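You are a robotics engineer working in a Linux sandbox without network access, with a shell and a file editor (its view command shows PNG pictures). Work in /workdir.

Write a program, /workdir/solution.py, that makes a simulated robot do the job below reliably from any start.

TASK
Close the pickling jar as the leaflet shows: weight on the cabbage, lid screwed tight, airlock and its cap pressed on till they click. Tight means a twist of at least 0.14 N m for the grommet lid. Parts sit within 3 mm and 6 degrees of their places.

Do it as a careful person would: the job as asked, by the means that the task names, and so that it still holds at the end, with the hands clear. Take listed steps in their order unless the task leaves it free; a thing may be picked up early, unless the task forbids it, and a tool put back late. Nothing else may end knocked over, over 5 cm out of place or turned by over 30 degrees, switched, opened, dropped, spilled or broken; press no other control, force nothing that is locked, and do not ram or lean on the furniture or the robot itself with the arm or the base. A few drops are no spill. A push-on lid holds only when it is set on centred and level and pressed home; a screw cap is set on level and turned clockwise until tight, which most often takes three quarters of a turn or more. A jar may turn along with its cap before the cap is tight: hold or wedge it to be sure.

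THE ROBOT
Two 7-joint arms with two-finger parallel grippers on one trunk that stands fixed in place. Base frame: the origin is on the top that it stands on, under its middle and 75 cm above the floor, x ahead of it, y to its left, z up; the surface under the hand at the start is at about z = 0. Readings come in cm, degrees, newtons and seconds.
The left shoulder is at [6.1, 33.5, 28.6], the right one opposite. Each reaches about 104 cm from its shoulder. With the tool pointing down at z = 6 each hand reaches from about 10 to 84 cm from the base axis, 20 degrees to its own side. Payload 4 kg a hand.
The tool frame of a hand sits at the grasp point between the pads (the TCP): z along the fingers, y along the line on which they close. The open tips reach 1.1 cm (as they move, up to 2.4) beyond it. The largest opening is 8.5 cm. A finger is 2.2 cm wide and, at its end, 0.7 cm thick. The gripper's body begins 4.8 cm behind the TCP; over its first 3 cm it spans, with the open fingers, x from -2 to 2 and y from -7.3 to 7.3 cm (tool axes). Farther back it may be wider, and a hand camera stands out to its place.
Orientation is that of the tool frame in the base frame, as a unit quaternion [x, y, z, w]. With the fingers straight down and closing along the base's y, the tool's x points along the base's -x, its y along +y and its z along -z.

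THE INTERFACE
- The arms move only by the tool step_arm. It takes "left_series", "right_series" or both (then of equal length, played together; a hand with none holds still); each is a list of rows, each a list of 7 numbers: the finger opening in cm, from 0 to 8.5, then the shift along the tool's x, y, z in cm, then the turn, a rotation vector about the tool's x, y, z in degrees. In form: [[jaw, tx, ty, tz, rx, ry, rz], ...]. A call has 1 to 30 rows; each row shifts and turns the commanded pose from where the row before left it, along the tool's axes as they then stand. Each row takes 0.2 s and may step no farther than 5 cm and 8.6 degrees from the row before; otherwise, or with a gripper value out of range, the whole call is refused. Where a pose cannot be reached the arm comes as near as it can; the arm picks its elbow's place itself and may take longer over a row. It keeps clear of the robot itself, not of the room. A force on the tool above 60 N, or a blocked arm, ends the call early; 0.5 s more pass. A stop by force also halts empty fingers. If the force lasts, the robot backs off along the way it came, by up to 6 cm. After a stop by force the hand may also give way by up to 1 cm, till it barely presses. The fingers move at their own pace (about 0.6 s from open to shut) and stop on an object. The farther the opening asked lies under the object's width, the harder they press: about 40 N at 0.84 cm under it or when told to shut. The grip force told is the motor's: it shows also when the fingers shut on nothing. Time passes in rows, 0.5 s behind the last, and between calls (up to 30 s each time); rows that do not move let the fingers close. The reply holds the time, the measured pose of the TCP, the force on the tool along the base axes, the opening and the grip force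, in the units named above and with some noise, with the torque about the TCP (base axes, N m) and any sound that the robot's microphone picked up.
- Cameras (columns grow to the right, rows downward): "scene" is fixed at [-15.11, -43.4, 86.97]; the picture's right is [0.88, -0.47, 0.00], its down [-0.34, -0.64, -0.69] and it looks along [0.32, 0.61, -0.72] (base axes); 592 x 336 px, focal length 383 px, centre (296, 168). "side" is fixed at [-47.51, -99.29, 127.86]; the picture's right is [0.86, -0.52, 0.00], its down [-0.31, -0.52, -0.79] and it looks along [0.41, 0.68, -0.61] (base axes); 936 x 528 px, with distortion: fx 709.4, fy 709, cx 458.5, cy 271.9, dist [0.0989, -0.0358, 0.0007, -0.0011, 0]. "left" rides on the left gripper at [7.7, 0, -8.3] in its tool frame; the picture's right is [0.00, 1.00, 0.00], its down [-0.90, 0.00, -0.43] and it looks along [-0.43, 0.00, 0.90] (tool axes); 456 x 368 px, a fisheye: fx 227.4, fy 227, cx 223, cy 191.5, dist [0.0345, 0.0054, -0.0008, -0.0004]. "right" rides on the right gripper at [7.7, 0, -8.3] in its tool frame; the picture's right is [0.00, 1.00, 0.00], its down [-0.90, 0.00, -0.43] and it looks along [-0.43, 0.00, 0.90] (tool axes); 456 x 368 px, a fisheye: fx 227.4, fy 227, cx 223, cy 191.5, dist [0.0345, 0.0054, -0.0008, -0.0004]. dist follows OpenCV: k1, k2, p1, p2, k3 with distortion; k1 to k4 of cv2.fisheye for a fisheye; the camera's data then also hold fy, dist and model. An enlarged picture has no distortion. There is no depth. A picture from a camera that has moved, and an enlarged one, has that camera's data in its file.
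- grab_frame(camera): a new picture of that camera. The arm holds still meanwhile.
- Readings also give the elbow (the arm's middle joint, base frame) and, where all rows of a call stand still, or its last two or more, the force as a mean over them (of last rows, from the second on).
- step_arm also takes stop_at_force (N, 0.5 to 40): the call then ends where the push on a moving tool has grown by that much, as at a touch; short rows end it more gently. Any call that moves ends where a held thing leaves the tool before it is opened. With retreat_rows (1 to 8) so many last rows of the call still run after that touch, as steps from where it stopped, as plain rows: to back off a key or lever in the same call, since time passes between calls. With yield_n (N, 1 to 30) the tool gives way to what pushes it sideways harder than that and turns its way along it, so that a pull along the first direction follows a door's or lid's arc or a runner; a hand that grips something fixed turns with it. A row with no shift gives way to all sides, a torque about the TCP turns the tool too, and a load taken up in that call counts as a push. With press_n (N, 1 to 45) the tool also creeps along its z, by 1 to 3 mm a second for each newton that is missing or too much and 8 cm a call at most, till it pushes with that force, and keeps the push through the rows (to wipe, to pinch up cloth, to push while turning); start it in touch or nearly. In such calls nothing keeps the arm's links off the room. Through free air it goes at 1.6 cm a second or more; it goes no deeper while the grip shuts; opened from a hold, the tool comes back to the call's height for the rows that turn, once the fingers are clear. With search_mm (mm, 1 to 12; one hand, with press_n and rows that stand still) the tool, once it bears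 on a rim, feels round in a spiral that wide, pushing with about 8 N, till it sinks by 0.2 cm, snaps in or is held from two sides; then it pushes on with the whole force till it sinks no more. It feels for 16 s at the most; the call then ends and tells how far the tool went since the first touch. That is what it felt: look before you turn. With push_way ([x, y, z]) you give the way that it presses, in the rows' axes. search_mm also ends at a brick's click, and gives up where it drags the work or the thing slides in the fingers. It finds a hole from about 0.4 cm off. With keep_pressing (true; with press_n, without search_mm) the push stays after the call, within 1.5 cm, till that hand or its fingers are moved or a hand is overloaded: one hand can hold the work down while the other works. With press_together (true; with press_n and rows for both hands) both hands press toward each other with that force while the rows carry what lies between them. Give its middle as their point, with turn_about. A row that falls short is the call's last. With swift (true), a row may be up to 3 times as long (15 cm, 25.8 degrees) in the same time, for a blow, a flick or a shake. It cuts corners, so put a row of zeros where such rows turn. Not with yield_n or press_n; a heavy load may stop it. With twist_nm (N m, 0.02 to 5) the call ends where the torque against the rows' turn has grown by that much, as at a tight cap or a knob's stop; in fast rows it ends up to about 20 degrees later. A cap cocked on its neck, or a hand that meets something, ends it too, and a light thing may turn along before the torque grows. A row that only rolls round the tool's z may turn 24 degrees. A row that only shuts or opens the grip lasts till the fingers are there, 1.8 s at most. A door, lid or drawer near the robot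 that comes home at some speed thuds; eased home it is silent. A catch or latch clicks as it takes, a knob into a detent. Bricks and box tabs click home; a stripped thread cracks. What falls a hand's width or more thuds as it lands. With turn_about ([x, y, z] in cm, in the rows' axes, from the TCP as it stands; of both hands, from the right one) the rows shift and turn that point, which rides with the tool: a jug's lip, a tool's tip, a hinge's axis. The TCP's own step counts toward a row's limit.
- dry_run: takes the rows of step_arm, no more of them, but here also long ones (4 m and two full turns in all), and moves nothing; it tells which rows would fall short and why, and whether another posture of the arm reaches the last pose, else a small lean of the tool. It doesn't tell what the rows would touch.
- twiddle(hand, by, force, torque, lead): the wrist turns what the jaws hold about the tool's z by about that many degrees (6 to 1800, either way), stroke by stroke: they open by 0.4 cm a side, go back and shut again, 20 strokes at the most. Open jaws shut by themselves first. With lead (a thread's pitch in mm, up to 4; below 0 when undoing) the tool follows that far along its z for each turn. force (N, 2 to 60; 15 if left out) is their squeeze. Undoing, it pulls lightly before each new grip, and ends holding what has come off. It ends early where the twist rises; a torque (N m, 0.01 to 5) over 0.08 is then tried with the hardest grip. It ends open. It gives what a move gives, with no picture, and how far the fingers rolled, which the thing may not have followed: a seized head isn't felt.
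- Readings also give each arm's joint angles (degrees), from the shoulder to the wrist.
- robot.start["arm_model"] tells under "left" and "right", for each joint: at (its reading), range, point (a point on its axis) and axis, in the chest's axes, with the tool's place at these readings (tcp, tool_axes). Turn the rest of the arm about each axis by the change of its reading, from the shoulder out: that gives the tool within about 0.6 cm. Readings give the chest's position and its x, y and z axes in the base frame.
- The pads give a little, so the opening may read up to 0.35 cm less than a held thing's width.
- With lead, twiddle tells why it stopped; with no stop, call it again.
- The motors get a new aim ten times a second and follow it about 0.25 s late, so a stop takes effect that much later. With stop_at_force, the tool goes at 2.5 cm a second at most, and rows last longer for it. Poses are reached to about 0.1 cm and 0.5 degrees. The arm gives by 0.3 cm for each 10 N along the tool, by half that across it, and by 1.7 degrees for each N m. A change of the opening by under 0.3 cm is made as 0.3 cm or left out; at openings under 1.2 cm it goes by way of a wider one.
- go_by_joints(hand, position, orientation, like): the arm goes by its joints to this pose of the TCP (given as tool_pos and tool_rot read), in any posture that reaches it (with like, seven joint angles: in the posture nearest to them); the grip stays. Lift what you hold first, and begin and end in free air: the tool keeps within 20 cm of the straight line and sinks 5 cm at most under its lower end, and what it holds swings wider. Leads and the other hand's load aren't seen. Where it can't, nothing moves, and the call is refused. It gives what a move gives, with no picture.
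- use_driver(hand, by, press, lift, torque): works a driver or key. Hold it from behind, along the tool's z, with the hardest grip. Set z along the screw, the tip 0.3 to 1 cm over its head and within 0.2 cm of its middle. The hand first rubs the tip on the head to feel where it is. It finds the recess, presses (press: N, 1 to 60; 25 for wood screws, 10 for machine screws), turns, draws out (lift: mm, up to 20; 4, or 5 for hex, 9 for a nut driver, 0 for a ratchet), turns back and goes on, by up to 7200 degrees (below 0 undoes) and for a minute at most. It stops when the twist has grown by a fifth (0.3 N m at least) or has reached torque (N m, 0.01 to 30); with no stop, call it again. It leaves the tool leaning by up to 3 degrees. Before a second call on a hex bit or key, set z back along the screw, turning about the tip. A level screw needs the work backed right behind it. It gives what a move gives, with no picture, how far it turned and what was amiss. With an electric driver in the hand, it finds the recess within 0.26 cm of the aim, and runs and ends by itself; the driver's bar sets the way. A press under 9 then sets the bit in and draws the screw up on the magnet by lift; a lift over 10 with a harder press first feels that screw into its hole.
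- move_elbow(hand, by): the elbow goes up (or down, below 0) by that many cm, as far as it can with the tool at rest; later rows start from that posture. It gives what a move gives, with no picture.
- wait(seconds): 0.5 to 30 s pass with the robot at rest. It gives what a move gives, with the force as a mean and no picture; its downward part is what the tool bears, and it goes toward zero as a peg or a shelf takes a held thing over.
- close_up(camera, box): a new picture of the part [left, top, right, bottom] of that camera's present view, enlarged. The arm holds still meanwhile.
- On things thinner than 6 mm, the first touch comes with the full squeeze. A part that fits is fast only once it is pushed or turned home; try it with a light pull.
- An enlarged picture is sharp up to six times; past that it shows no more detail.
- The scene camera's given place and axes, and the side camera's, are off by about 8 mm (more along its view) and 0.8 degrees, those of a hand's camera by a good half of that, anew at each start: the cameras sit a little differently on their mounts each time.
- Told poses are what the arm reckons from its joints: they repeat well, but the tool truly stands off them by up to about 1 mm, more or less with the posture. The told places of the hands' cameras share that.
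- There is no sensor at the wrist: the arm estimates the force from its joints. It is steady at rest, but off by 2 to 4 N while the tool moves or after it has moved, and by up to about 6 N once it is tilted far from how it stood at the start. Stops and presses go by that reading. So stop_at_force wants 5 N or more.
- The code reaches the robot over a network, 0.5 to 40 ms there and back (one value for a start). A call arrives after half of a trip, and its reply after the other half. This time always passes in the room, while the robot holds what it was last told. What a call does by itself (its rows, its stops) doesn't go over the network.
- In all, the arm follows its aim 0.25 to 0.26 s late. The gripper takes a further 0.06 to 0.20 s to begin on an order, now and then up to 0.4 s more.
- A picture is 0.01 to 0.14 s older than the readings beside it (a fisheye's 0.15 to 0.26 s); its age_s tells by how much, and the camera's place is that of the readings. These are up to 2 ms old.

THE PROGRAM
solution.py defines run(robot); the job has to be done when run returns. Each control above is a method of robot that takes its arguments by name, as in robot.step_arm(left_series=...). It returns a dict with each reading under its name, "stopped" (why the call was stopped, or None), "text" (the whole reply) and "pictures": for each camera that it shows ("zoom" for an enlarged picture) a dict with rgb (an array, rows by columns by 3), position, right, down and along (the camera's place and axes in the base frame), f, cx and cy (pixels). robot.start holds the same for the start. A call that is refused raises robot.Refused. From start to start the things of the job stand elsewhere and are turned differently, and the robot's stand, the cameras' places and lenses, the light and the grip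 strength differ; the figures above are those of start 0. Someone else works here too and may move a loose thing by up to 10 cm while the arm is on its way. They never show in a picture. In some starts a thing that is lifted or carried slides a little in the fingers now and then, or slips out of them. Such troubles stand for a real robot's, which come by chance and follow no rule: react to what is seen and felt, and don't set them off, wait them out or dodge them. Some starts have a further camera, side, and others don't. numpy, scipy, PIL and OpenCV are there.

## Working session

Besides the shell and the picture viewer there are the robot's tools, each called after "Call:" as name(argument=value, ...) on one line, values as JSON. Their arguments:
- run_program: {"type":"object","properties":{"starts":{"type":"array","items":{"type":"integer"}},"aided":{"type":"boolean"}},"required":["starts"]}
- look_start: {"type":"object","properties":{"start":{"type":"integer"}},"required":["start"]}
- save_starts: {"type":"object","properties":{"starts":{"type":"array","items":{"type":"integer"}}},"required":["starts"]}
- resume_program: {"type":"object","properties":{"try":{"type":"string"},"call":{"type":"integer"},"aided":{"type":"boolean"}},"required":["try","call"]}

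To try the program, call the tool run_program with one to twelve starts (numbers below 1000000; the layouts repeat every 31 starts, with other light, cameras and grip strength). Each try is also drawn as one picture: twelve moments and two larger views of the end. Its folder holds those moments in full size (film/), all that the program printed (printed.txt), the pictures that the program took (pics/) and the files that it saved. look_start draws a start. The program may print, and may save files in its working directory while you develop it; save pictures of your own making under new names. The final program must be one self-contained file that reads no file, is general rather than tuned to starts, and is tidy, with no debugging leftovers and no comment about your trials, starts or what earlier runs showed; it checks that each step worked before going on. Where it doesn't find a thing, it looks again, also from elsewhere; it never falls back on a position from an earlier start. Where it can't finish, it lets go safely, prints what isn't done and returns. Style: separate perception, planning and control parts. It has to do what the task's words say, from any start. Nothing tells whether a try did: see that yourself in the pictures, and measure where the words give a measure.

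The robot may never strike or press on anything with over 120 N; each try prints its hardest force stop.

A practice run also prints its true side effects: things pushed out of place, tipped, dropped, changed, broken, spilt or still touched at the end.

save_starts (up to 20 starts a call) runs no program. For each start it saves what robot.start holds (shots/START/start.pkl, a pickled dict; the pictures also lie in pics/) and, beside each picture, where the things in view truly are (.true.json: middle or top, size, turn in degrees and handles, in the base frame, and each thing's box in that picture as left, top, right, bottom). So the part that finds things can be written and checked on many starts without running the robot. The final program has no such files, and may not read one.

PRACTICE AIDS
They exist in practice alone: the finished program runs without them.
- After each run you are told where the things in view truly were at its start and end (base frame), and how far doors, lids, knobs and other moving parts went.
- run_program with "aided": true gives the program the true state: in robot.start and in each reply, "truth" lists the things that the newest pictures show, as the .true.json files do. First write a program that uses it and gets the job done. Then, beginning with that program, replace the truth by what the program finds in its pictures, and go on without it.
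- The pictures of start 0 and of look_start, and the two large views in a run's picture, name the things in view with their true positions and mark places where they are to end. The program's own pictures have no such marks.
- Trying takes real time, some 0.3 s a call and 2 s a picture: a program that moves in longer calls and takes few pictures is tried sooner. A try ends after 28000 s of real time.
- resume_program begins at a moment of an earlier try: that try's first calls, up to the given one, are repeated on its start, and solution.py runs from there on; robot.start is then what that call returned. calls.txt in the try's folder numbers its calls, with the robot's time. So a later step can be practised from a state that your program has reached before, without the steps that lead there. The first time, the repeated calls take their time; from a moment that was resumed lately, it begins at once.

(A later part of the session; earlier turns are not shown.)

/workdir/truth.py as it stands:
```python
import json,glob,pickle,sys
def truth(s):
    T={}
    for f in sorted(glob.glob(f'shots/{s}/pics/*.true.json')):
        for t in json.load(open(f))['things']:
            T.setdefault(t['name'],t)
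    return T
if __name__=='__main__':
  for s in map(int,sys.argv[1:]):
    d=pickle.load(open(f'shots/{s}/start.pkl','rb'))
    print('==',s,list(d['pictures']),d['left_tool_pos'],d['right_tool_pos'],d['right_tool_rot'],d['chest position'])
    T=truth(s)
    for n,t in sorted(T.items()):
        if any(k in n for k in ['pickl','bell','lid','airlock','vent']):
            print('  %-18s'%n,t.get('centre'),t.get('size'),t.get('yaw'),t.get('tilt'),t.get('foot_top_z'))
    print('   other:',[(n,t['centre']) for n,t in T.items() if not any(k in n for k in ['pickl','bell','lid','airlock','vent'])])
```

```bash
cd /workdir; cat > mont.py <<'E'
import sys,cv2,numpy as np
def mont(files,out,cols=3,scale=1.0,labels=None):
    ims=[cv2.imread(f) if isinstance(f,str) else f for f in files]
    ims=[cv2.resize(i,None,fx=scale,fy=scale,interpolation=cv2.INTER_CUBIC if scale>1 else cv2.INTER_AREA) for i in ims]
    h=max(i.shape[0] for i in ims);w=max(i.shape[1] for i in ims)
    rows=(len(ims)+cols-1)//cols
    M=np.zeros((rows*h,cols*w,3),np.uint8)
    for k,i in enumerate(ims):
        r,c=divmod(k,cols);M[r*h:r*h+i.shape[0],c*w:c*w+i.shape[1]]=i
        t=labels[k] if labels else (files[k][-34:] if isinstance(files[k],str) else str(k))
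        cv2.putText(M,t,(c*w+3,r*h+14),0,0.45,(0,0,0),3);cv2.putText(M,t,(c*w+3,r*h+14),0,0.45,(0,255,255),1)
    cv2.imwrite(out,M)
if __name__=='__main__':
    mont(sys.argv[4:],sys.argv[1],int(sys.argv[2]),float(sys.argv[3]))
E
mkdir -p v; python3 mont.py v/a.png 3 1 shots/{0,1,2,3,4,5,6,7,8,9,10,11}/pics/000_scene.png;  python3 mont.py v/b.png 4 1 shots/{0,1,2,3,4,5,6,7,8,9,10,11}/pics/000_right.png
```

```text
(no output)
```

View /workdir/v/a.png

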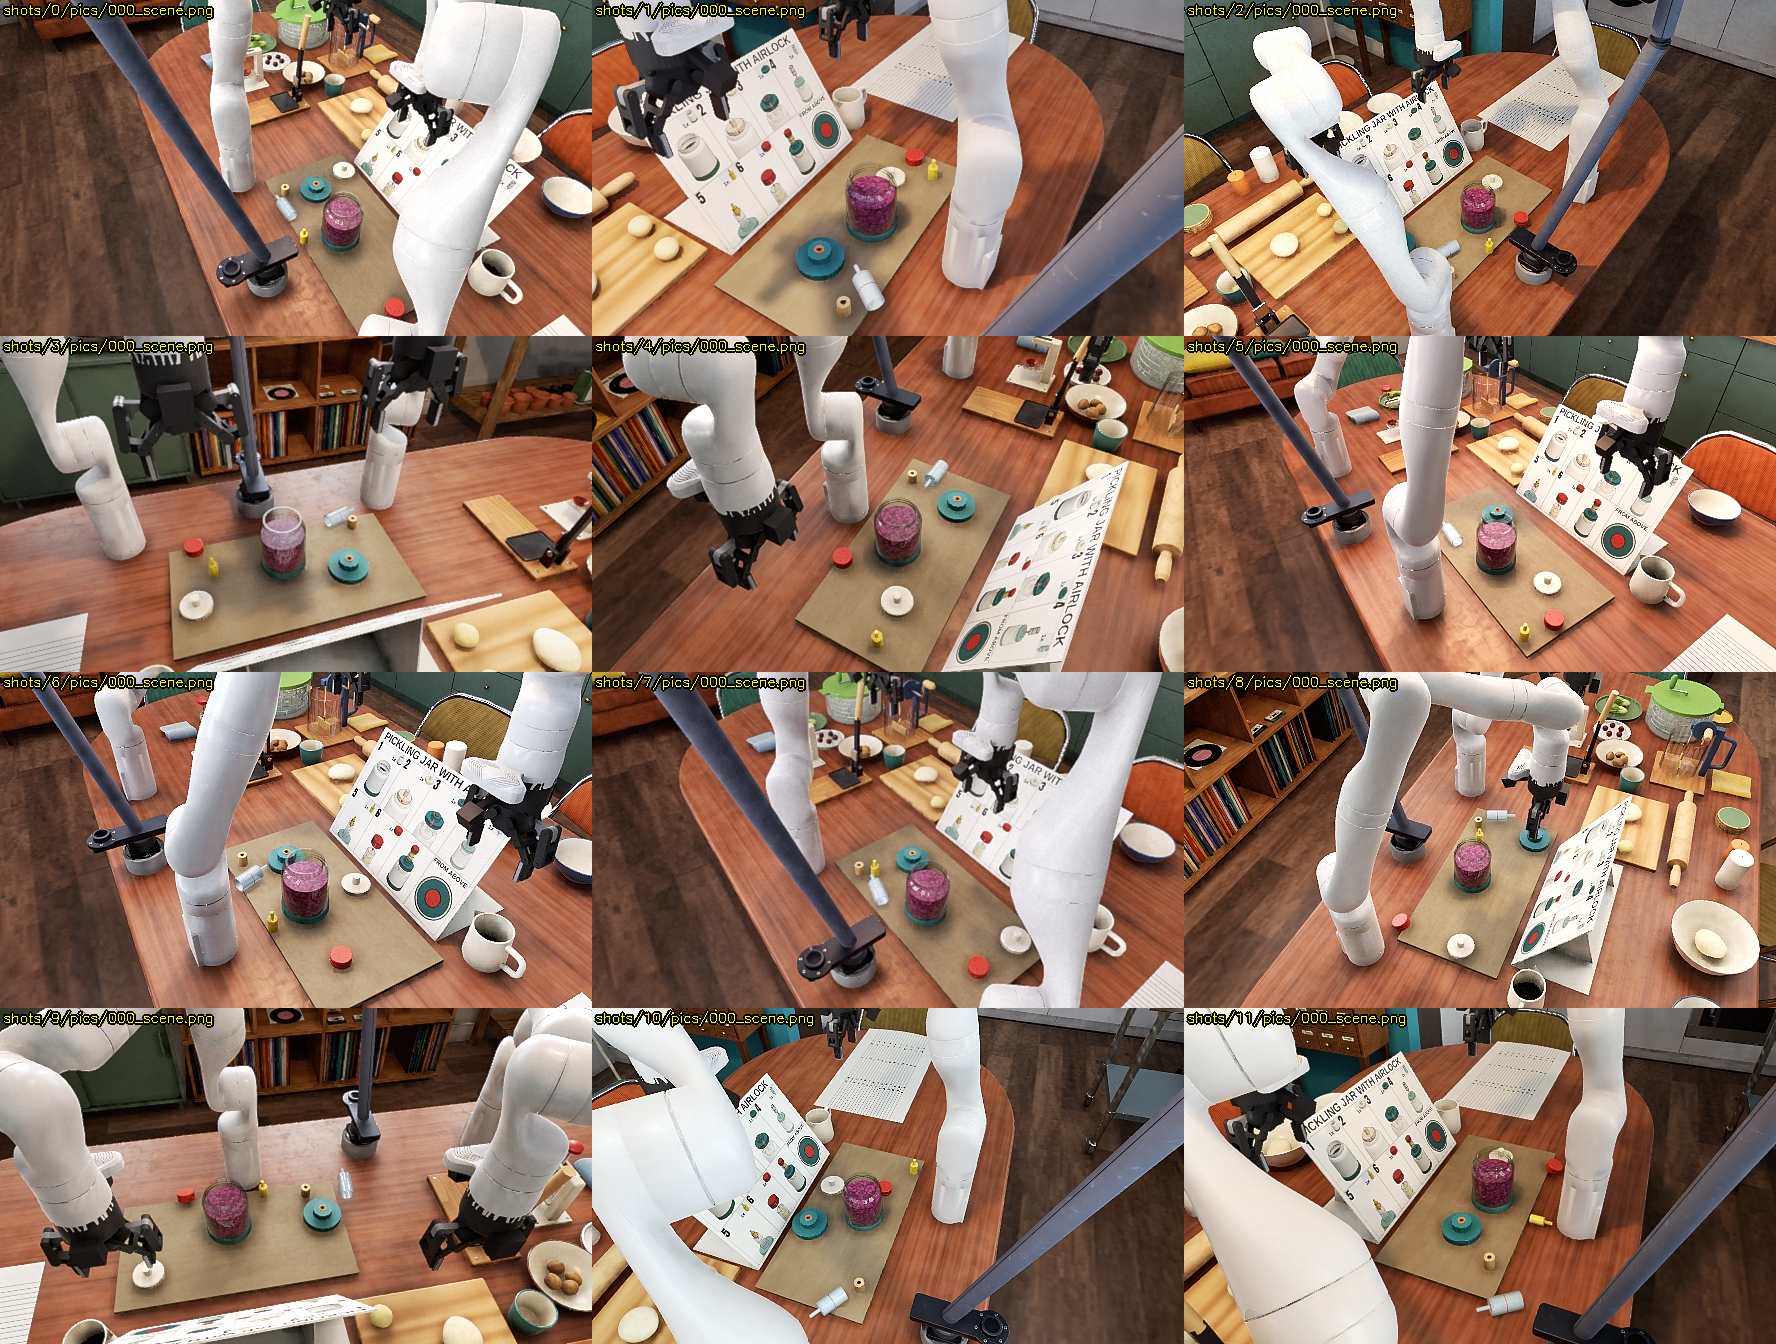

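View /workdir/v/b.png

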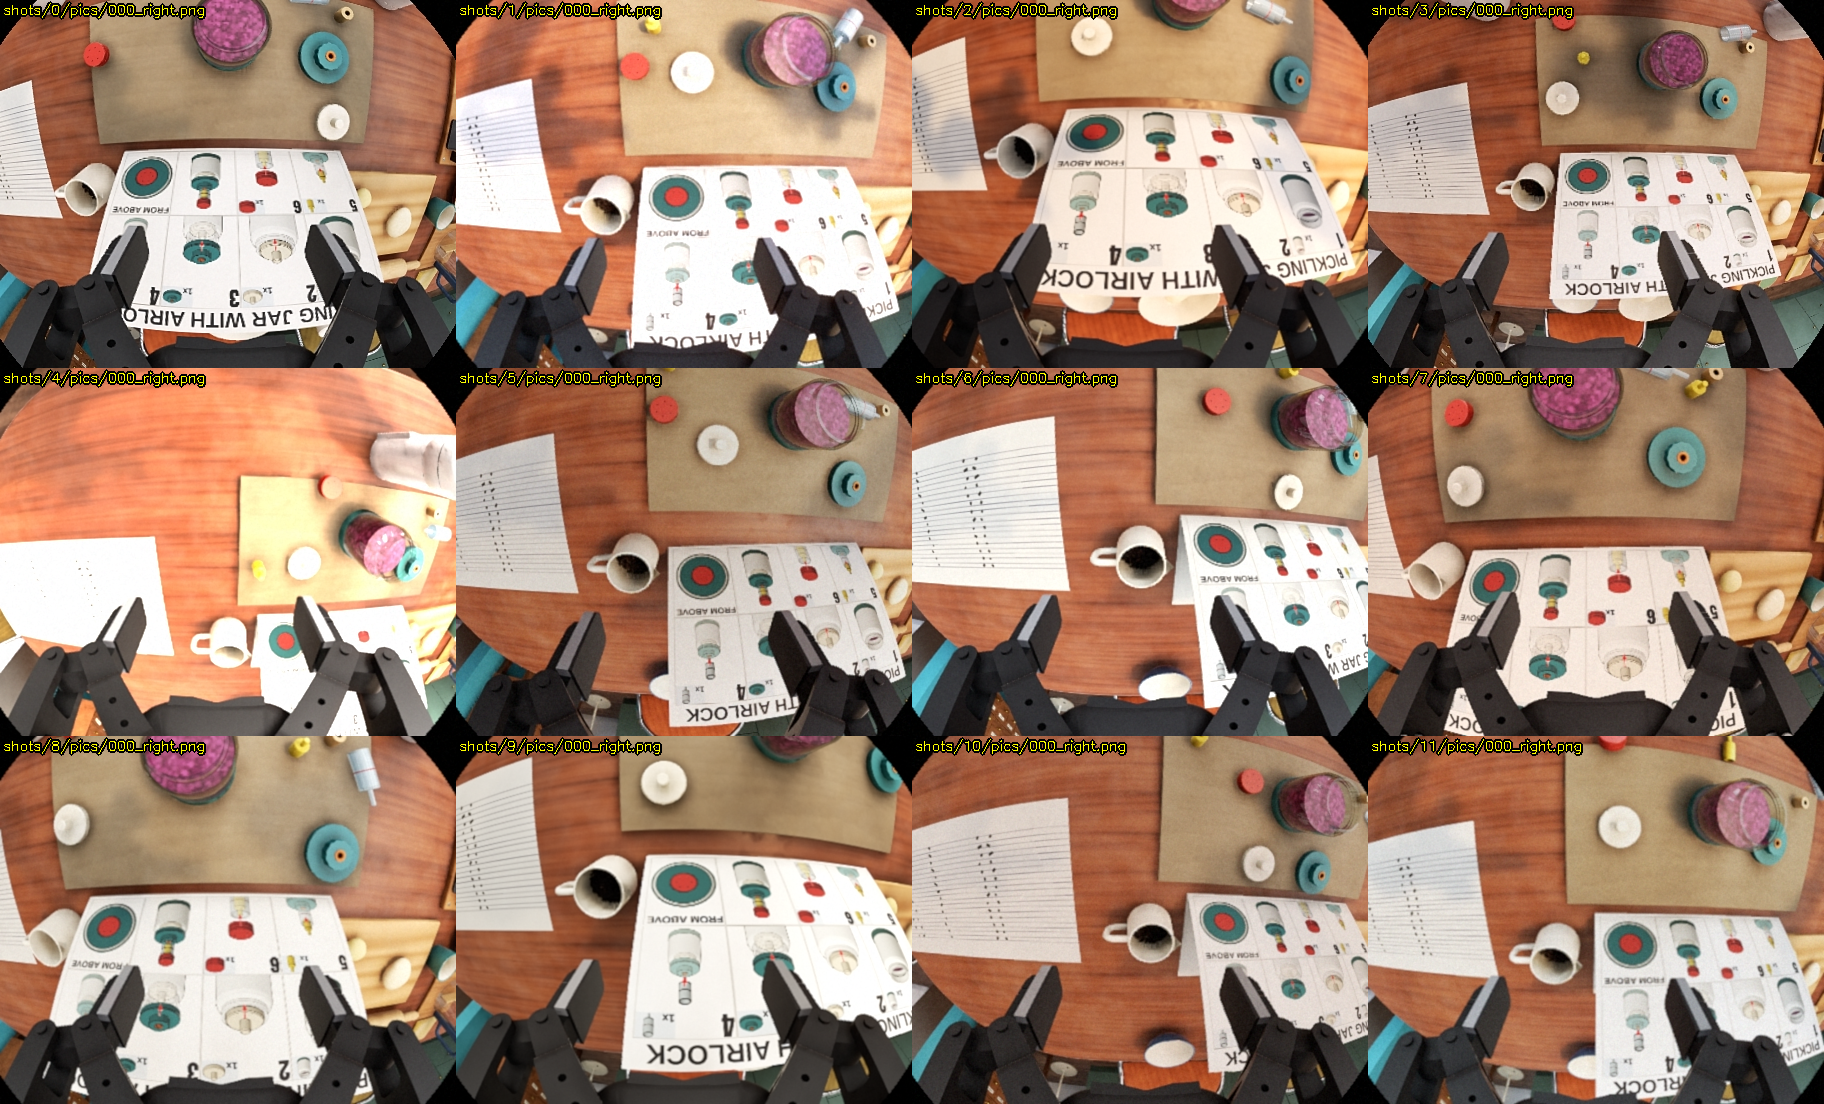

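```bash
cd /workdir; cat > solution.py <<'E'
import numpy as np, cv2, pickle
def run(robot):
    print([a for a in dir(robot) if not a.startswith('_')])
    r=robot.close_up(camera='right',box=[100,90,380,320])
    print(r['text']); print({k:v for k,v in r['pictures']['zoom'].items() if k!='rgb'}, r['pictures']['zoom']['rgb'].shape)
    for b in ([140,105,240,185],[230,105,330,185],[140,160,240,260],[220,160,340,260]):
        r=robot.close_up(camera='right',box=b)
        print({k:v for k,v in r['pictures']['zoom'].items() if k!='rgb'}, r['pictures']['zoom']['rgb'].shape)
    r=robot.close_up(camera='scene',box=[160,80,290,240])
    print({k:v for k,v in r['pictures']['zoom'].items() if k!='rgb'}, r['pictures']['zoom']['rgb'].shape)
    r=robot.close_up(camera='scene',box=[260,160,360,260])
    print({k:v for k,v in r['pictures']['zoom'].items() if k!='rgb'}, r['pictures']['zoom']['rgb'].shape)
    r=robot.step_arm(right_series=[[8.5,1,0,0,0,0,0]])
    print(r['text']); print(r.keys(), r['pictures'].keys())
E
```

```text
(no output)
```

Call:
run_program(starts=[2])

```text
start 2: the program ran to its end; ended at 1 s after 8 calls; force stops 0; side effects: none; picture: runs/002_start2/film.png
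truly, at the start (base frame, cm): pickling jar middle [22.0, -3.0, 7.8], turned -90.0 degrees; pickle weight middle [28.4, -17.9, 2.9], turned -162.0 degrees; float bell middle [12.7, 3.4, 3.7], turned 96.0 degrees; grommet lid middle [33.2, 18.2, 2.9], turned -130.0 degrees; airlock cup middle [21.5, 12.7, 2.8], turned -103.0 degrees; vent cap middle [12.3, -11.1, 2.1], turned -81.0 degrees; pickling leaflet middle [50.5, -2.0, 13.3], turned -90.0 degrees; masa ball middle [50.1, 24.9, 3.3]; masa ball middle [59.1, 23.9, 3.3]; pastry dough middle [57.1, 39.0, 3.3]; nutcracker lever middle [40.8, 55.0, 19.6], turned to -95.0 degrees (shut -95.0, open 0.0); pastry board middle [57.0, 35.0, 0.8], turned 180.0 degrees; bean jug middle [47.0, -32.1, 4.3], turned -90.0 degrees; pickling board middle [25.5, -2.0, 2.1], turned -90.0 degrees; rolling pin middle [74.0, 36.0, 2.8], turned -90.0 degrees; scrap cup middle [55.0, 54.5, 3.0], turned 180.0 degrees
truly, at the end (base frame, cm): pickling jar middle [22.0, -3.0, 7.8], turned -90.0 degrees; pickle weight middle [28.4, -17.9, 2.9], turned -162.0 degrees; float bell middle [12.7, 3.4, 3.7], turned 96.0 degrees; grommet lid middle [33.2, 18.2, 2.9], turned -130.0 degrees; airlock cup middle [21.5, 12.7, 2.8], turned -103.0 degrees; vent cap middle [12.3, -11.1, 2.1], turned -81.0 degrees; pickling leaflet middle [50.5, -2.0, 13.3], turned -90.0 degrees; masa ball middle [50.1, 24.9, 3.3]; masa ball middle [59.1, 23.9, 3.3]; pastry dough middle [57.1, 39.0, 3.3]; nutcracker lever middle [40.8, 55.0, 19.6], turned to -95.0 degrees (shut -95.0, open 0.0); pastry board middle [57.0, 35.0, 0.8], turned 180.0 degrees; bean jug middle [47.0, -32.1, 4.3], turned -90.0 degrees; pickling board middle [25.5, -2.0, 2.1], turned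 -90.0 degrees; rolling pin middle [74.0, 36.0, 2.8], turned -90.0 degrees; scrap cup middle [55.0, 54.5, 3.0], turned 180.0 degrees
truly, parts that move: nutcracker lever turns from -95 (shut) to 0 (open) degrees: -95 at the start, -95 to -95 on the way, -95 at the end
3)
{'position': array([ 36.94, -11.11,  41.18]), 'right': array([ 0.e+00,  1.e+00, -9.e-04]), 'down': array([9.019e-01, 4.000e-04, 4.320e-01]), 'along': array([ 4.320e-01, -8.000e-04, -9.019e-01]), 'f': 915.7, 'cx': -28.5, 'cy': 437.0, 'age_s': 0.186} (456, 456, 3)
{'position': array([ 36.94, -11.11,  41.18]), 'right': array([ 0.e+00,  1.e+00, -9.e-04]), 'down': array([9.019e-01, 4.000e-04, 4.320e-01]), 'along': array([ 4.320e-01, -8.000e-04, -9.019e-01]), 'f': 972.9, 'cx': 380.8, 'cy': 141.2, 'age_s': 0.196} (456, 456, 3)
{'position': array([ 36.94, -11.1 ,  41.18]), 'right': array([ 0.e+00,  1.e+00, -8.e-04]), 'down': array([9.019e-01, 4.000e-04, 4.320e-01]), 'along': array([ 4.320e-01, -8.000e-04, -9.019e-01]), 'f': 772.5, 'cx': 10.5, 'cy': 155.6, 'age_s': 0.183} (456, 456, 3)
{'position': array([-35.68,  66.31, 105.66]), 'right': array([-0.7791, -0.6269,  0.    ]), 'down': array([-0.4316,  0.5364, -0.7253]), 'along': array([ 0.4547, -0.5651, -0.6884]), 'f': 969.3, 'cx': 445.1, 'cy': 184.8, 'age_s': 0.076} (336, 592, 3)
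{'position': array([-35.68,  66.31, 105.66]), 'right': array([-0.7791, -0.6269,  0.    ]), 'down': array([-0.4316,  0.5364, -0.7253]), 'along': array([ 0.4547, -0.5651, -0.6884]), 'f': 1550.9, 'cx': 249.0, 'cy': 26.9, 'age_s': 0.096} (336, 592, 3)
clock: 0.9
left_tool_pos: [47.55, 26.32, 30.19]
left_tool_rot: [0.0, 1.0, 0.0, 0.001]
left_wrist_force: [0.0, 0.1, -0.1]
left_torque: [0.0, -0.01, 0.0]
left_gripper_width: 8.51
left_finger_force: 0.0
left_joint angles: [-23.5, 22.2, -46.9, 87.4, 16.4, 77.5, 155.1]
left_elbow: [19.9, 39.8, 67.68]
right_tool_pos: [43.59, -11.12, 32.86]
right_tool_rot: [0.001, 1.0, 0.0, 0.001]
right_wrist_force: [0.5, 2.0, -1.7]
right_torque: [-0.17, -0.02, -0.04]
right_gripper_width: 8.51
right_finger_force: 0.1
right_joint angles: [12.6, 19.1, -25.1, 81.3, 8.1, 81.3, 142.3]
right_elbow: [19.31, -30.59, 68.4]
right joints allow a turn about the tool's z of: [340.0, -80.0]
chest position: [-0.0, -0.0, 28.56]
chest axes: [[1.0, 0.0, 0.0], [0.0, 1.0, 0.0], [0.0, 0.0, 1.0]]
dict_keys(['stopped', 'text', 'clock', 'left_tool_pos', 'left_tool_rot', 'left_wrist_force', 'left_torque', 'left_gripper_width', 'left_finger_force', 'left_joint angles', 'left_elbow', 'right_tool_pos', 'right_tool_rot', 'right_wrist_force', 'right_torque', 'right_gripper_width', 'right_finger_force', 'right_joint angles', 'right_elbow', "right joints allow a turn about the tool's z of", 'chest position', 'chest axes', 'pictures']) dict_keys([])
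```

```bash
cd /workdir; ls -R runs/002_start2; cat runs/002_start2/printed.txt | head -40; cat runs/002_start2/calls.txt; python3 mont.py v/a.png 3 1.3 runs/002_start2/pics/*zoom*.png
```

```text
runs/002_start2:
calls.txt
film
film.png
pics
printed.txt
solution.py

runs/002_start2/film:
00_0s.png
01_0s.png
02_0s.png
03_0s.png
04_0s.png
05_0s.png
06_1s.png
07_1s.png
08_1s.png
09_1s.png
10_1s.png
11_1s.png

runs/002_start2/pics:
000_left.json
000_left.png
000_right.json
000_right.png
000_scene.json
000_scene.png
000_side.json
000_side.png
001_zoom.json
001_zoom.png
002_zoom.json
002_zoom.png
003_zoom.json
003_zoom.png
004_zoom.json
004_zoom.png
005_zoom.json
005_zoom.png
006_zoom.json
006_zoom.png
007_zoom.json
007_zoom.png
['Refused', 'start']
1.27 times; it has an f, cx and cy of its own
{'position': array([ 36.94, -11.11,  41.18]), 'right': array([ 2.e-04,  1.e+00, -9.e-04]), 'down': array([9.019e-01, 2.000e-04, 4.320e-01]), 'along': array([ 0.432 , -0.001 , -0.9019]), 'f': 289.1, 'cx': 192.0, 'cy': 201.1, 'age_s': 0.189} (456, 456, 3)
{'position': array([ 36.94, -11.11,  41.18]), 'right': array([ 1.e-04,  1.e+00, -9.e-04]), 'down': array([9.019e-01, 3.000e-04, 4.320e-01]), 'along': array([ 4.320e-01, -9.000e-04, -9.019e-01]), 'f': 956.0, 'cx': 380.8, 'cy': 440.2, 'age_s': 0.199} (456, 456, 3)
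{'position': array([ 36.94, -11.11,  41.18]), 'right': array([ 0.e+00,  1.e+00, -9.e-04]), 'down': array([9.019e-01, 4.000e-04, 4.320e-01]), 'along': array([ 4.320e-01, -8.000e-04, -9.019e-01]), 'f': 915.7, 'cx': -28.5, 'cy': 437.0, 'age_s': 0.186} (456, 456, 3)
{'position': array([ 36.94, -11.11,  41.18]), 'right': array([ 0.e+00,  1.e+00, -9.e-04]), 'down': array([9.019e-01, 4.000e-04, 4.320e-01]), 'along': array([ 4.320e-01, -8.000e-04, -9.019e-01]), 'f': 972.9, 'cx': 380.8, 'cy': 141.2, 'age_s': 0.196} (456, 456, 3)
{'position': array([ 36.94, -11.1 ,  41.18]), 'right': array([ 0.e+00,  1.e+00, -8.e-04]), 'down': array([9.019e-01, 4.000e-04, 4.320e-01]), 'along': array([ 4.320e-01, -8.000e-04, -9.019e-01]), 'f': 772.5, 'cx': 10.5, 'cy': 155.6, 'age_s': 0.183} (456, 456, 3)
{'position': array([-35.68,  66.31, 105.66]), 'right': array([-0.7791, -0.6269,  0.    ]), 'down': array([-0.4316,  0.5364, -0.7253]), 'along': array([ 0.4547, -0.5651, -0.6884]), 'f': 969.3, 'cx': 445.1, 'cy': 184.8, 'age_s': 0.076} (336, 592, 3)
{'position': array([-35.68,  66.31, 105.66]), 'right': array([-0.7791, -0.6269,  0.    ]), 'down': array([-0.4316,  0.5364, -0.7253]), 'along': array([ 0.4547, -0.5651, -0.6884]), 'f': 1550.9, 'cx': 249.0, 'cy': 26.9, 'age_s': 0.096} (336, 592, 3)
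clock: 0.9
left_tool_pos: [47.55, 26.32, 30.19]
left_tool_rot: [0.0, 1.0, 0.0, 0.001]
left_wrist_force: [0.0, 0.1, -0.1]
left_torque: [0.0, -0.01, 0.0]
left_gripper_width: 8.51
left_finger_force: 0.0
left_joint angles: [-23.5, 22.2, -46.9, 87.4, 16.4, 77.5, 155.1]
left_elbow: [19.9, 39.8, 67.68]
right_tool_pos: [43.59, -11.12, 32.86]
right_tool_rot: [0.001, 1.0, 0.0, 0.001]
right_wrist_force: [0.5, 2.0, -1.7]
right_torque: [-0.17, -0.02, -0.04]
right_gripper_width: 8.51
right_finger_force: 0.1
right_joint angles: [12.6, 19.1, -25.1, 81.3, 8.1, 81.3, 142.3]
right_elbow: [19.31, -30.59, 68.4]
right joints allow a turn about the tool's z of: [340.0, -80.0]
chest position: [-0.0, -0.0, 28.56]
chest axes: [[1.0, 0.0, 0.0], [0.0, 1.0, 0.0], [0.0, 0.0, 1.0]]
dict_keys(['stopped', 'text', 'clock', 'left_tool_pos', 'left_tool_rot', 'left_wrist_force', 'left_torque', 'left_gripper_width', 'left_finger_force', 'left_joint angles', 'left_elbow', 'right_tool_pos', 'right_tool_rot', 'right_wrist_force', 'right_torque', 'right_gripper_width', 'right_finger_force', 'right_joint angles', 'right_elbow', "right joints allow a turn about the tool's z of", 'chest position', 'chest axes', 'pictures']) dict_keys([])
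1 0.1 s close_up
2 0.1 s close_up
3 0.1 s close_up
4 0.1 s close_up
5 0.1 s close_up
6 0.1 s close_up
7 0.2 s close_up
8 0.9 s step_arm
```

View /workdir/v/a.png

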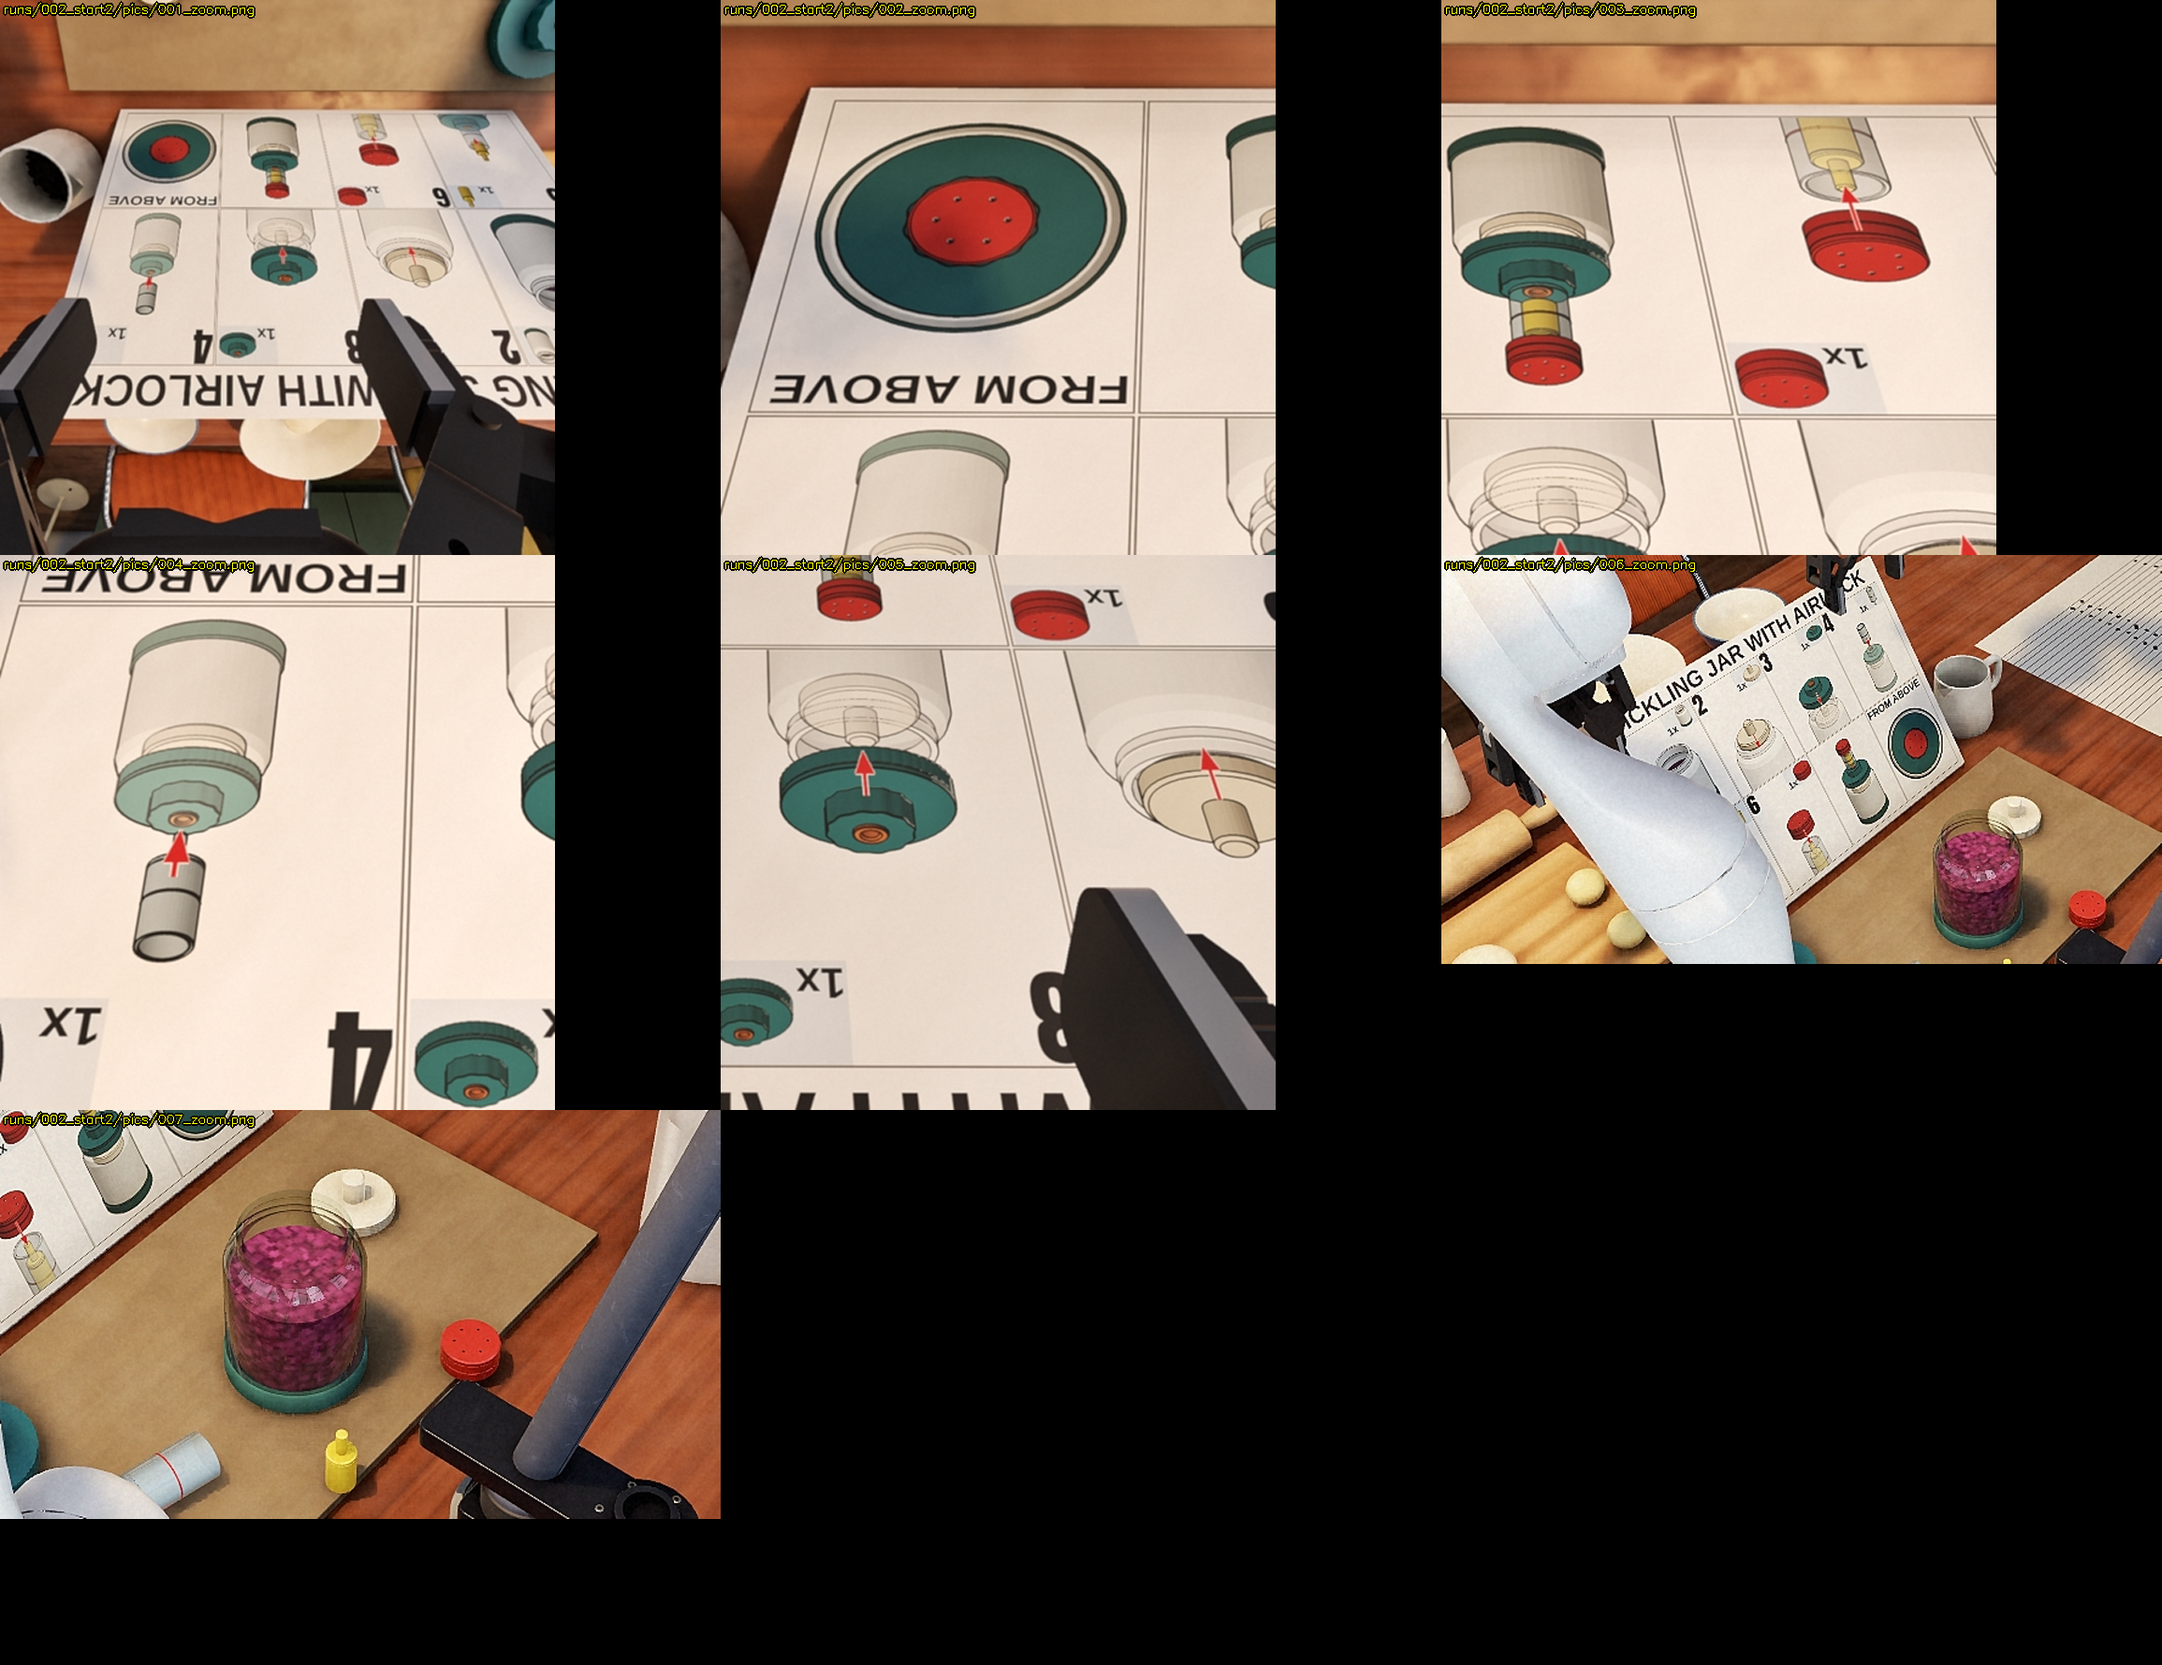

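```bash
cd /workdir
cat > xbase.py <<'E'
import numpy as np, cv2, pickle
from scipy.spatial.transform import Rotation as Rot
np.set_printoptions(precision=2,suppress=True,linewidth=160)
def rotv(v): return Rot.from_rotvec(np.radians(v)).as_matrix()
DOWN=np.diag([-1.,1,-1])
def ori(yaw,tilt=0):
    return rotv([0,0,yaw])@DOWN@rotv([0,tilt,0])
class X:
    def __init__(s,robot):
        s.r=robot; s.last=robot.start; s.jaw={'left':8.5,'right':8.5}; s.log=[]
    def pose(s,h):
        return np.array(s.last[h+'_tool_pos']),Rot.from_quat(s.last[h+'_tool_rot']).as_matrix()
    def rows(s,h,p,R,step=4.,turn=8.,frm=None):
        p0,R0=frm or s.pose(h)
        rv=np.degrees(Rot.from_matrix(R0.T@R).as_rotvec())
        n=int(max(1,np.ceil(np.linalg.norm(p-p0)/step),np.ceil(np.linalg.norm(rv)/turn)))
        out=[]
        for i in range(n):
            Ri=R0@rotv(rv*i/n)
            out.append([s.jaw[h]]+list(map(float,Ri.T@(p-p0)/n))+list(map(float,rv/n)))
        return out
    def step(s,h,rows,**k):
        r=s.r.step_arm(**{h+'_series':rows},**k); s.last=r; return r
    def go(s,h,p,R,step=4.,turn=8.,quiet=False,**k):
        p=np.array(p,float)
        rows=s.rows(h,p,R,step,turn)
        for i in range(0,len(rows),30):
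            r=s.step(h,rows[i:i+30],**k)
            if r['stopped']: break
        q,Q=s.pose(h)
        if not quiet: print('go',h,p,'err',q-p,np.degrees(Rot.from_matrix(R.T@Q).as_rotvec()),r['stopped'],r[h+'_joint angles'],'F',r[h+'_wrist_force'],s.extra(r))
        return r
    def extra(s,r):
        return [l for l in r['text'].split('\n') if not l.startswith(('left_','right_','chest','clock','left joints','right joints'))]
    def grip(s,h,w):
        s.jaw[h]=w; r=s.step(h,[[w,0,0,0,0,0,0]]*2); print('grip',w,r[h+'_gripper_width'],r[h+'_finger_force'],s.extra(r)); return r
    def shot(s,h,tag=''):
        r=s.r.grab_frame(camera=h); pic=r['pictures'][h]
        s.log.append(dict(tag=tag,cam=h,pic=pic,state={k:v for k,v in s.last.items() if k not in('pictures','text')},truth=r.get('truth'))); return pic
    def zoom(s,h,box,tag=''):
        r=s.r.close_up(camera=h,box=[int(b) for b in box]); pic=r['pictures']['zoom']
        s.log.append(dict(tag=tag,cam=h,pic=pic,state={k:v for k,v in s.last.items() if k not in('pictures','text')},truth=r.get('truth'))); return pic
    def zoom_at(s,h,P,rad,tag=''):
        if h in('left','right'):
            p,R=s.pose(h); c=p+R@np.array([7.7,0,-8.3]); A=R@np.array([[0,1,0],[-.9026,0,-.4305],[-.4305,0,.9026]]).T
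            k=s.r.start['pictures'][h]; v=A.T@(np.array(P)-c); d=np.linalg.norm(v); th=np.arccos(v[2]/d)
            rr=th*(1+k['dist'][0]*th**2+k['dist'][1]*th**4)/max(1e-9,np.hypot(v[0],v[1]))
            u,w=k['cx']+k['f']*rr*v[0],k['cy']+k['f']*rr*v[1]
        else:
            k=s.r.start['pictures'][h]; v=np.array([k['right'],k['down'],k['along']])@(np.array(P)-k['position']); d=v[2]
            u,w=k['cx']+k['f']*v[0]/d,k['cy']+k['f']*v[1]/d
        hh=k['f']*rad/d; H,W=k['rgb'].shape[:2]
        return s.zoom(h,[max(0,u-hh),max(0,w-hh),min(W,u+hh),min(H,w+hh)],tag)
    def save(s): pickle.dump(s.log,open('log.pkl','wb'))
    def truth(s,r=None):
        return {t['name']:t for t in (r or s.r.start).get('truth',[])}
E
cat > e1.py <<'E'
def run(robot):
    x=X(robot)
    print(type(robot.start.get('truth')), str(robot.start.get('truth'))[:600])
    jar=np.array([22,2,7.8]); 
    x.go('left',[42,42,36],ori(0))
    h='right'
    x.go(h,[30,2,30],ori(0))
    x.shot(h,'a')
    print(robot.dry_run(right_series=[[8.5,10,-30,25,0,0,0],[8.5,0,0,0,0,0,170],[8.5,0,0,0,0,0,170]])['text'])
    print(robot.dry_run(right_series=[[8.5,30,0,25,0,0,0]]))
    for yaw in (0,90,180,-90):
        x.go(h,[30,2,30],ori(0))
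        x.go(h,[26,10,28],ori(yaw-(0 if yaw!=180 else 1)))
        x.shot(h,f'yaw{yaw}')
    x.go(h,[30,2,30],ori(0))
    # side views of the jar
    x.go(h,[22,-10,26],ori(90))
    x.zoom_at(h,[22,2,12],7,'jar1')
    x.go(h,[22,-12,16],ori(90,-45))
    x.shot(h,'side')
    x.zoom_at(h,[22,2,8],9,'jar2')
    x.zoom_at(h,[22,2,13],5.5,'jar3')
    x.zoom_at('side',[22,-25,28],25,'hand')
    x.save()
E
cat xbase.py e1.py > solution.py
```

```text
(no output)
```

Call:
run_program(starts=[0], aided=true)

```text
start 0: the program ran to its end; ended at 30 s after 25 calls; force stops 0; side effects: none; picture: runs/003_start0/film.png
truly, at the start (base frame, cm): pickling jar middle [22.0, 2.0, 7.8], turned -90.0 degrees; pickle weight middle [35.1, 20.9, 2.9], turned 92.0 degrees; float bell middle [12.7, 4.8, 3.7], turned -115.0 degrees; grommet lid middle [23.8, 18.2, 2.9], turned -10.0 degrees; airlock cup middle [12.6, 16.4, 2.8], turned -85.0 degrees; vent cap middle [22.2, -21.1, 2.1], turned 43.0 degrees; nutcracker lever middle [40.8, 60.0, 19.6], turned to -95.0 degrees (shut -95.0, open 0.0); pickling leaflet middle [50.5, 3.0, 13.3], turned -90.0 degrees; pickling board middle [25.5, 3.0, 2.1], turned -90.0 degrees; masa ball middle [50.1, 29.9, 3.3]; pastry dough middle [57.1, 44.0, 3.3]; pastry board middle [57.0, 40.0, 0.8], turned 180.0 degrees; masa ball middle [59.1, 28.9, 3.3]; butter churn crank middle [72.0, 63.1, 23.7], turned to -0.0 degrees (shut 0.0, open 360.0); scrap cup middle [55.0, 59.5, 3.0], turned 180.0 degrees; bean jug middle [47.0, -27.1, 4.3], turned -90.0 degrees
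truly, at the end (base frame, cm): pickling jar middle [22.0, 2.0, 7.8], turned -90.0 degrees; pickle weight middle [35.1, 20.9, 2.9], turned 92.0 degrees; float bell middle [12.7, 4.8, 3.7], turned -115.0 degrees; grommet lid middle [23.8, 18.2, 2.9], turned -10.0 degrees; airlock cup middle [12.6, 16.4, 2.8], turned -85.0 degrees; vent cap middle [22.2, -21.1, 2.1], turned 43.0 degrees; pickling board middle [25.5, 3.0, 2.1], turned -90.0 degrees; nutcracker lever middle [40.8, 60.0, 19.6], turned to -95.0 degrees (shut -95.0, open 0.0); bean jug middle [47.0, -27.1, 4.3], turned -90.0 degrees; pickling leaflet middle [50.5, 3.0, 13.3], turned -90.0 degrees; masa ball middle [50.1, 29.9, 3.3]; pastry dough middle [57.1, 44.0, 3.3]; pastry board middle [57.0, 40.0, 0.8], turned 180.0 degrees; butter churn crank middle [72.0, 63.1, 23.7], turned to -0.0 degrees (shut 0.0, open 360.0); masa ball middle [59.1, 28.9, 3.3]; scrap cup middle [55.0, 59.5, 3.0], turned 180.0 degrees
truly, parts that move: nutcracker lever turns from -95 (shut) to 0 (open) degrees: -95 at the start, -95 to -95 on the way, -95 at the end; butter churn crank turns from 0 (shut) to 360 (open) degrees: -0 at the start, -0 to -0 on the way, -0 at the end
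 0, 'foot_top_z': [0.0, 1.6]}, {'name': 'butter churn crank', 'centre': [72.0, 63.1, 23.7], 'handles': [[72.0, 62.0, 24.5]], 'moves': 'turns', 'axis': [0.0, 1.0, 0.0], 'pivot': [72.0, 68.0, 19.0], 'now': -0.0, 'shut_open': [0.0, 360.0]}, {'name': 'masa ball', 'centre': [59.1, 28.9, 3.3], 'corners': [[59.5, 26.6, 3.3], [61.3, 29.5, 3.2], [58.7, 31.1, 3.2], [56.9, 28.7, 3.3]], 'top_z': 5.1}, {'name': 'scrap cup', 'centre': [55.0, 59.5, 3.0], 'size': [8.0, 7.6, 6.0], 'yaw': 180.0, 'tilt': 0, 'foot_top_z': [0.0, 6.0]}, {'name': 'nutcracker', 'centre': [28.5, 60.0, 3.4], 'size': [12.0, 27.0, 6.8], 'yaw': -90.0, 'tilt': 0, 'foot_top_z': [0.0, 6.8]}], 'pictures': {}}
go right [30.  2. 30.] err [ 0.04  0.03 -0.07] [0. 0. 0.] None [53.0, 16.8, -3.2, 88.0, 0.9, 75.2, 123.7] F [-0.4, -0.2, -0.4] []
go right [26. 10. 28.] err [-0.03 -0.02  0.03] [0.11 0.   0.  ] None [61.1, 24.1, -5.9, 80.8, 2.6, 75.2, 112.8] F [0.2, 0.6, 0.2] []
go right [30.  2. 30.] err [-0.03 -0.03 -0.01] [-0.23  0.    0.  ] None [52.9, 16.6, -3.1, 88.2, 0.8, 75.1, 123.8] F [-1.4, -0.1, 1.3] []
go right [26. 10. 28.] err [ 0.06  0.06 -0.02] [-0.32  0.   -0.  ] None [29.0, 39.2, -67.4, 79.3, 35.6, 84.5, 175.3] F [0.0, -0.5, -1.0] []
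go right [30.  2. 30.] err [ 0.   -0.04  0.01] [-0.23 -0.34  0.34] None [21.1, 23.6, -50.6, 87.2, 18.8, 77.6, 106.3] F [0.7, -0.1, 0.7] []
go right [26. 10. 28.] err [ 1.24 -2.89  0.57] [-0.   -0.24 63.27] None [26.9, 68.7, -117.0, 83.0, 69.4, 117.4, 175.4] F [-0.5, 0.7, 0.1] ['right hand out of reach, approached as far as the arm can: row 16 (row 16: joint 6, 7 at its end (1 is at the shoulder); short by 0.4 cm and 7.0 degrees)']
go right [30.  2. 30.] err [-0.12 -0.06  0.1 ] [-0.23  0.    0.23] None [9.9, 43.5, -89.3, 86.7, 43.5, 91.7, 82.8] F [-0.9, 0.1, 0.3] []
go right [26. 10. 28.] err [ 0.   -0.03 -0.08] [ 0.16 -0.32  0.  ] None [31.8, 35.7, -59.3, 79.4, 30.3, 82.0, -0.4] F [0.2, -0.2, 0.2] []
go right [30.  2. 30.] err [ 0.03  0.06 -0.03] [-0.46 -0.11  0.  ] None [9.7, 43.6, -89.4, 86.8, 43.8, 91.4, 82.9] F [-0.2, 0.7, -0.5] []
go right [ 22. -10.  26.] err [ 0.07 -0.12  0.04] [ 0.08  0.24 -0.4 ] None [1.4, 58.9, -120.9, 114.8, 48.3, 100.7, 141.4] F [-1.2, -0.1, -0.1] []
go right [ 22. -12.  16.] err [-0.03  0.56  3.  ] [ 0.11 13.41  0.04] None [-28.5, 70.6, -127.7, 144.9, 67.2, 67.7, 142.3] F [-0.6, 0.0, -0.8] ['right hand out of reach, approached as far as the arm can: row 5 (row 5: joint 4 at its end (1 is at the shoulder); short by 1.3 cm and 6.0 degrees)']
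```

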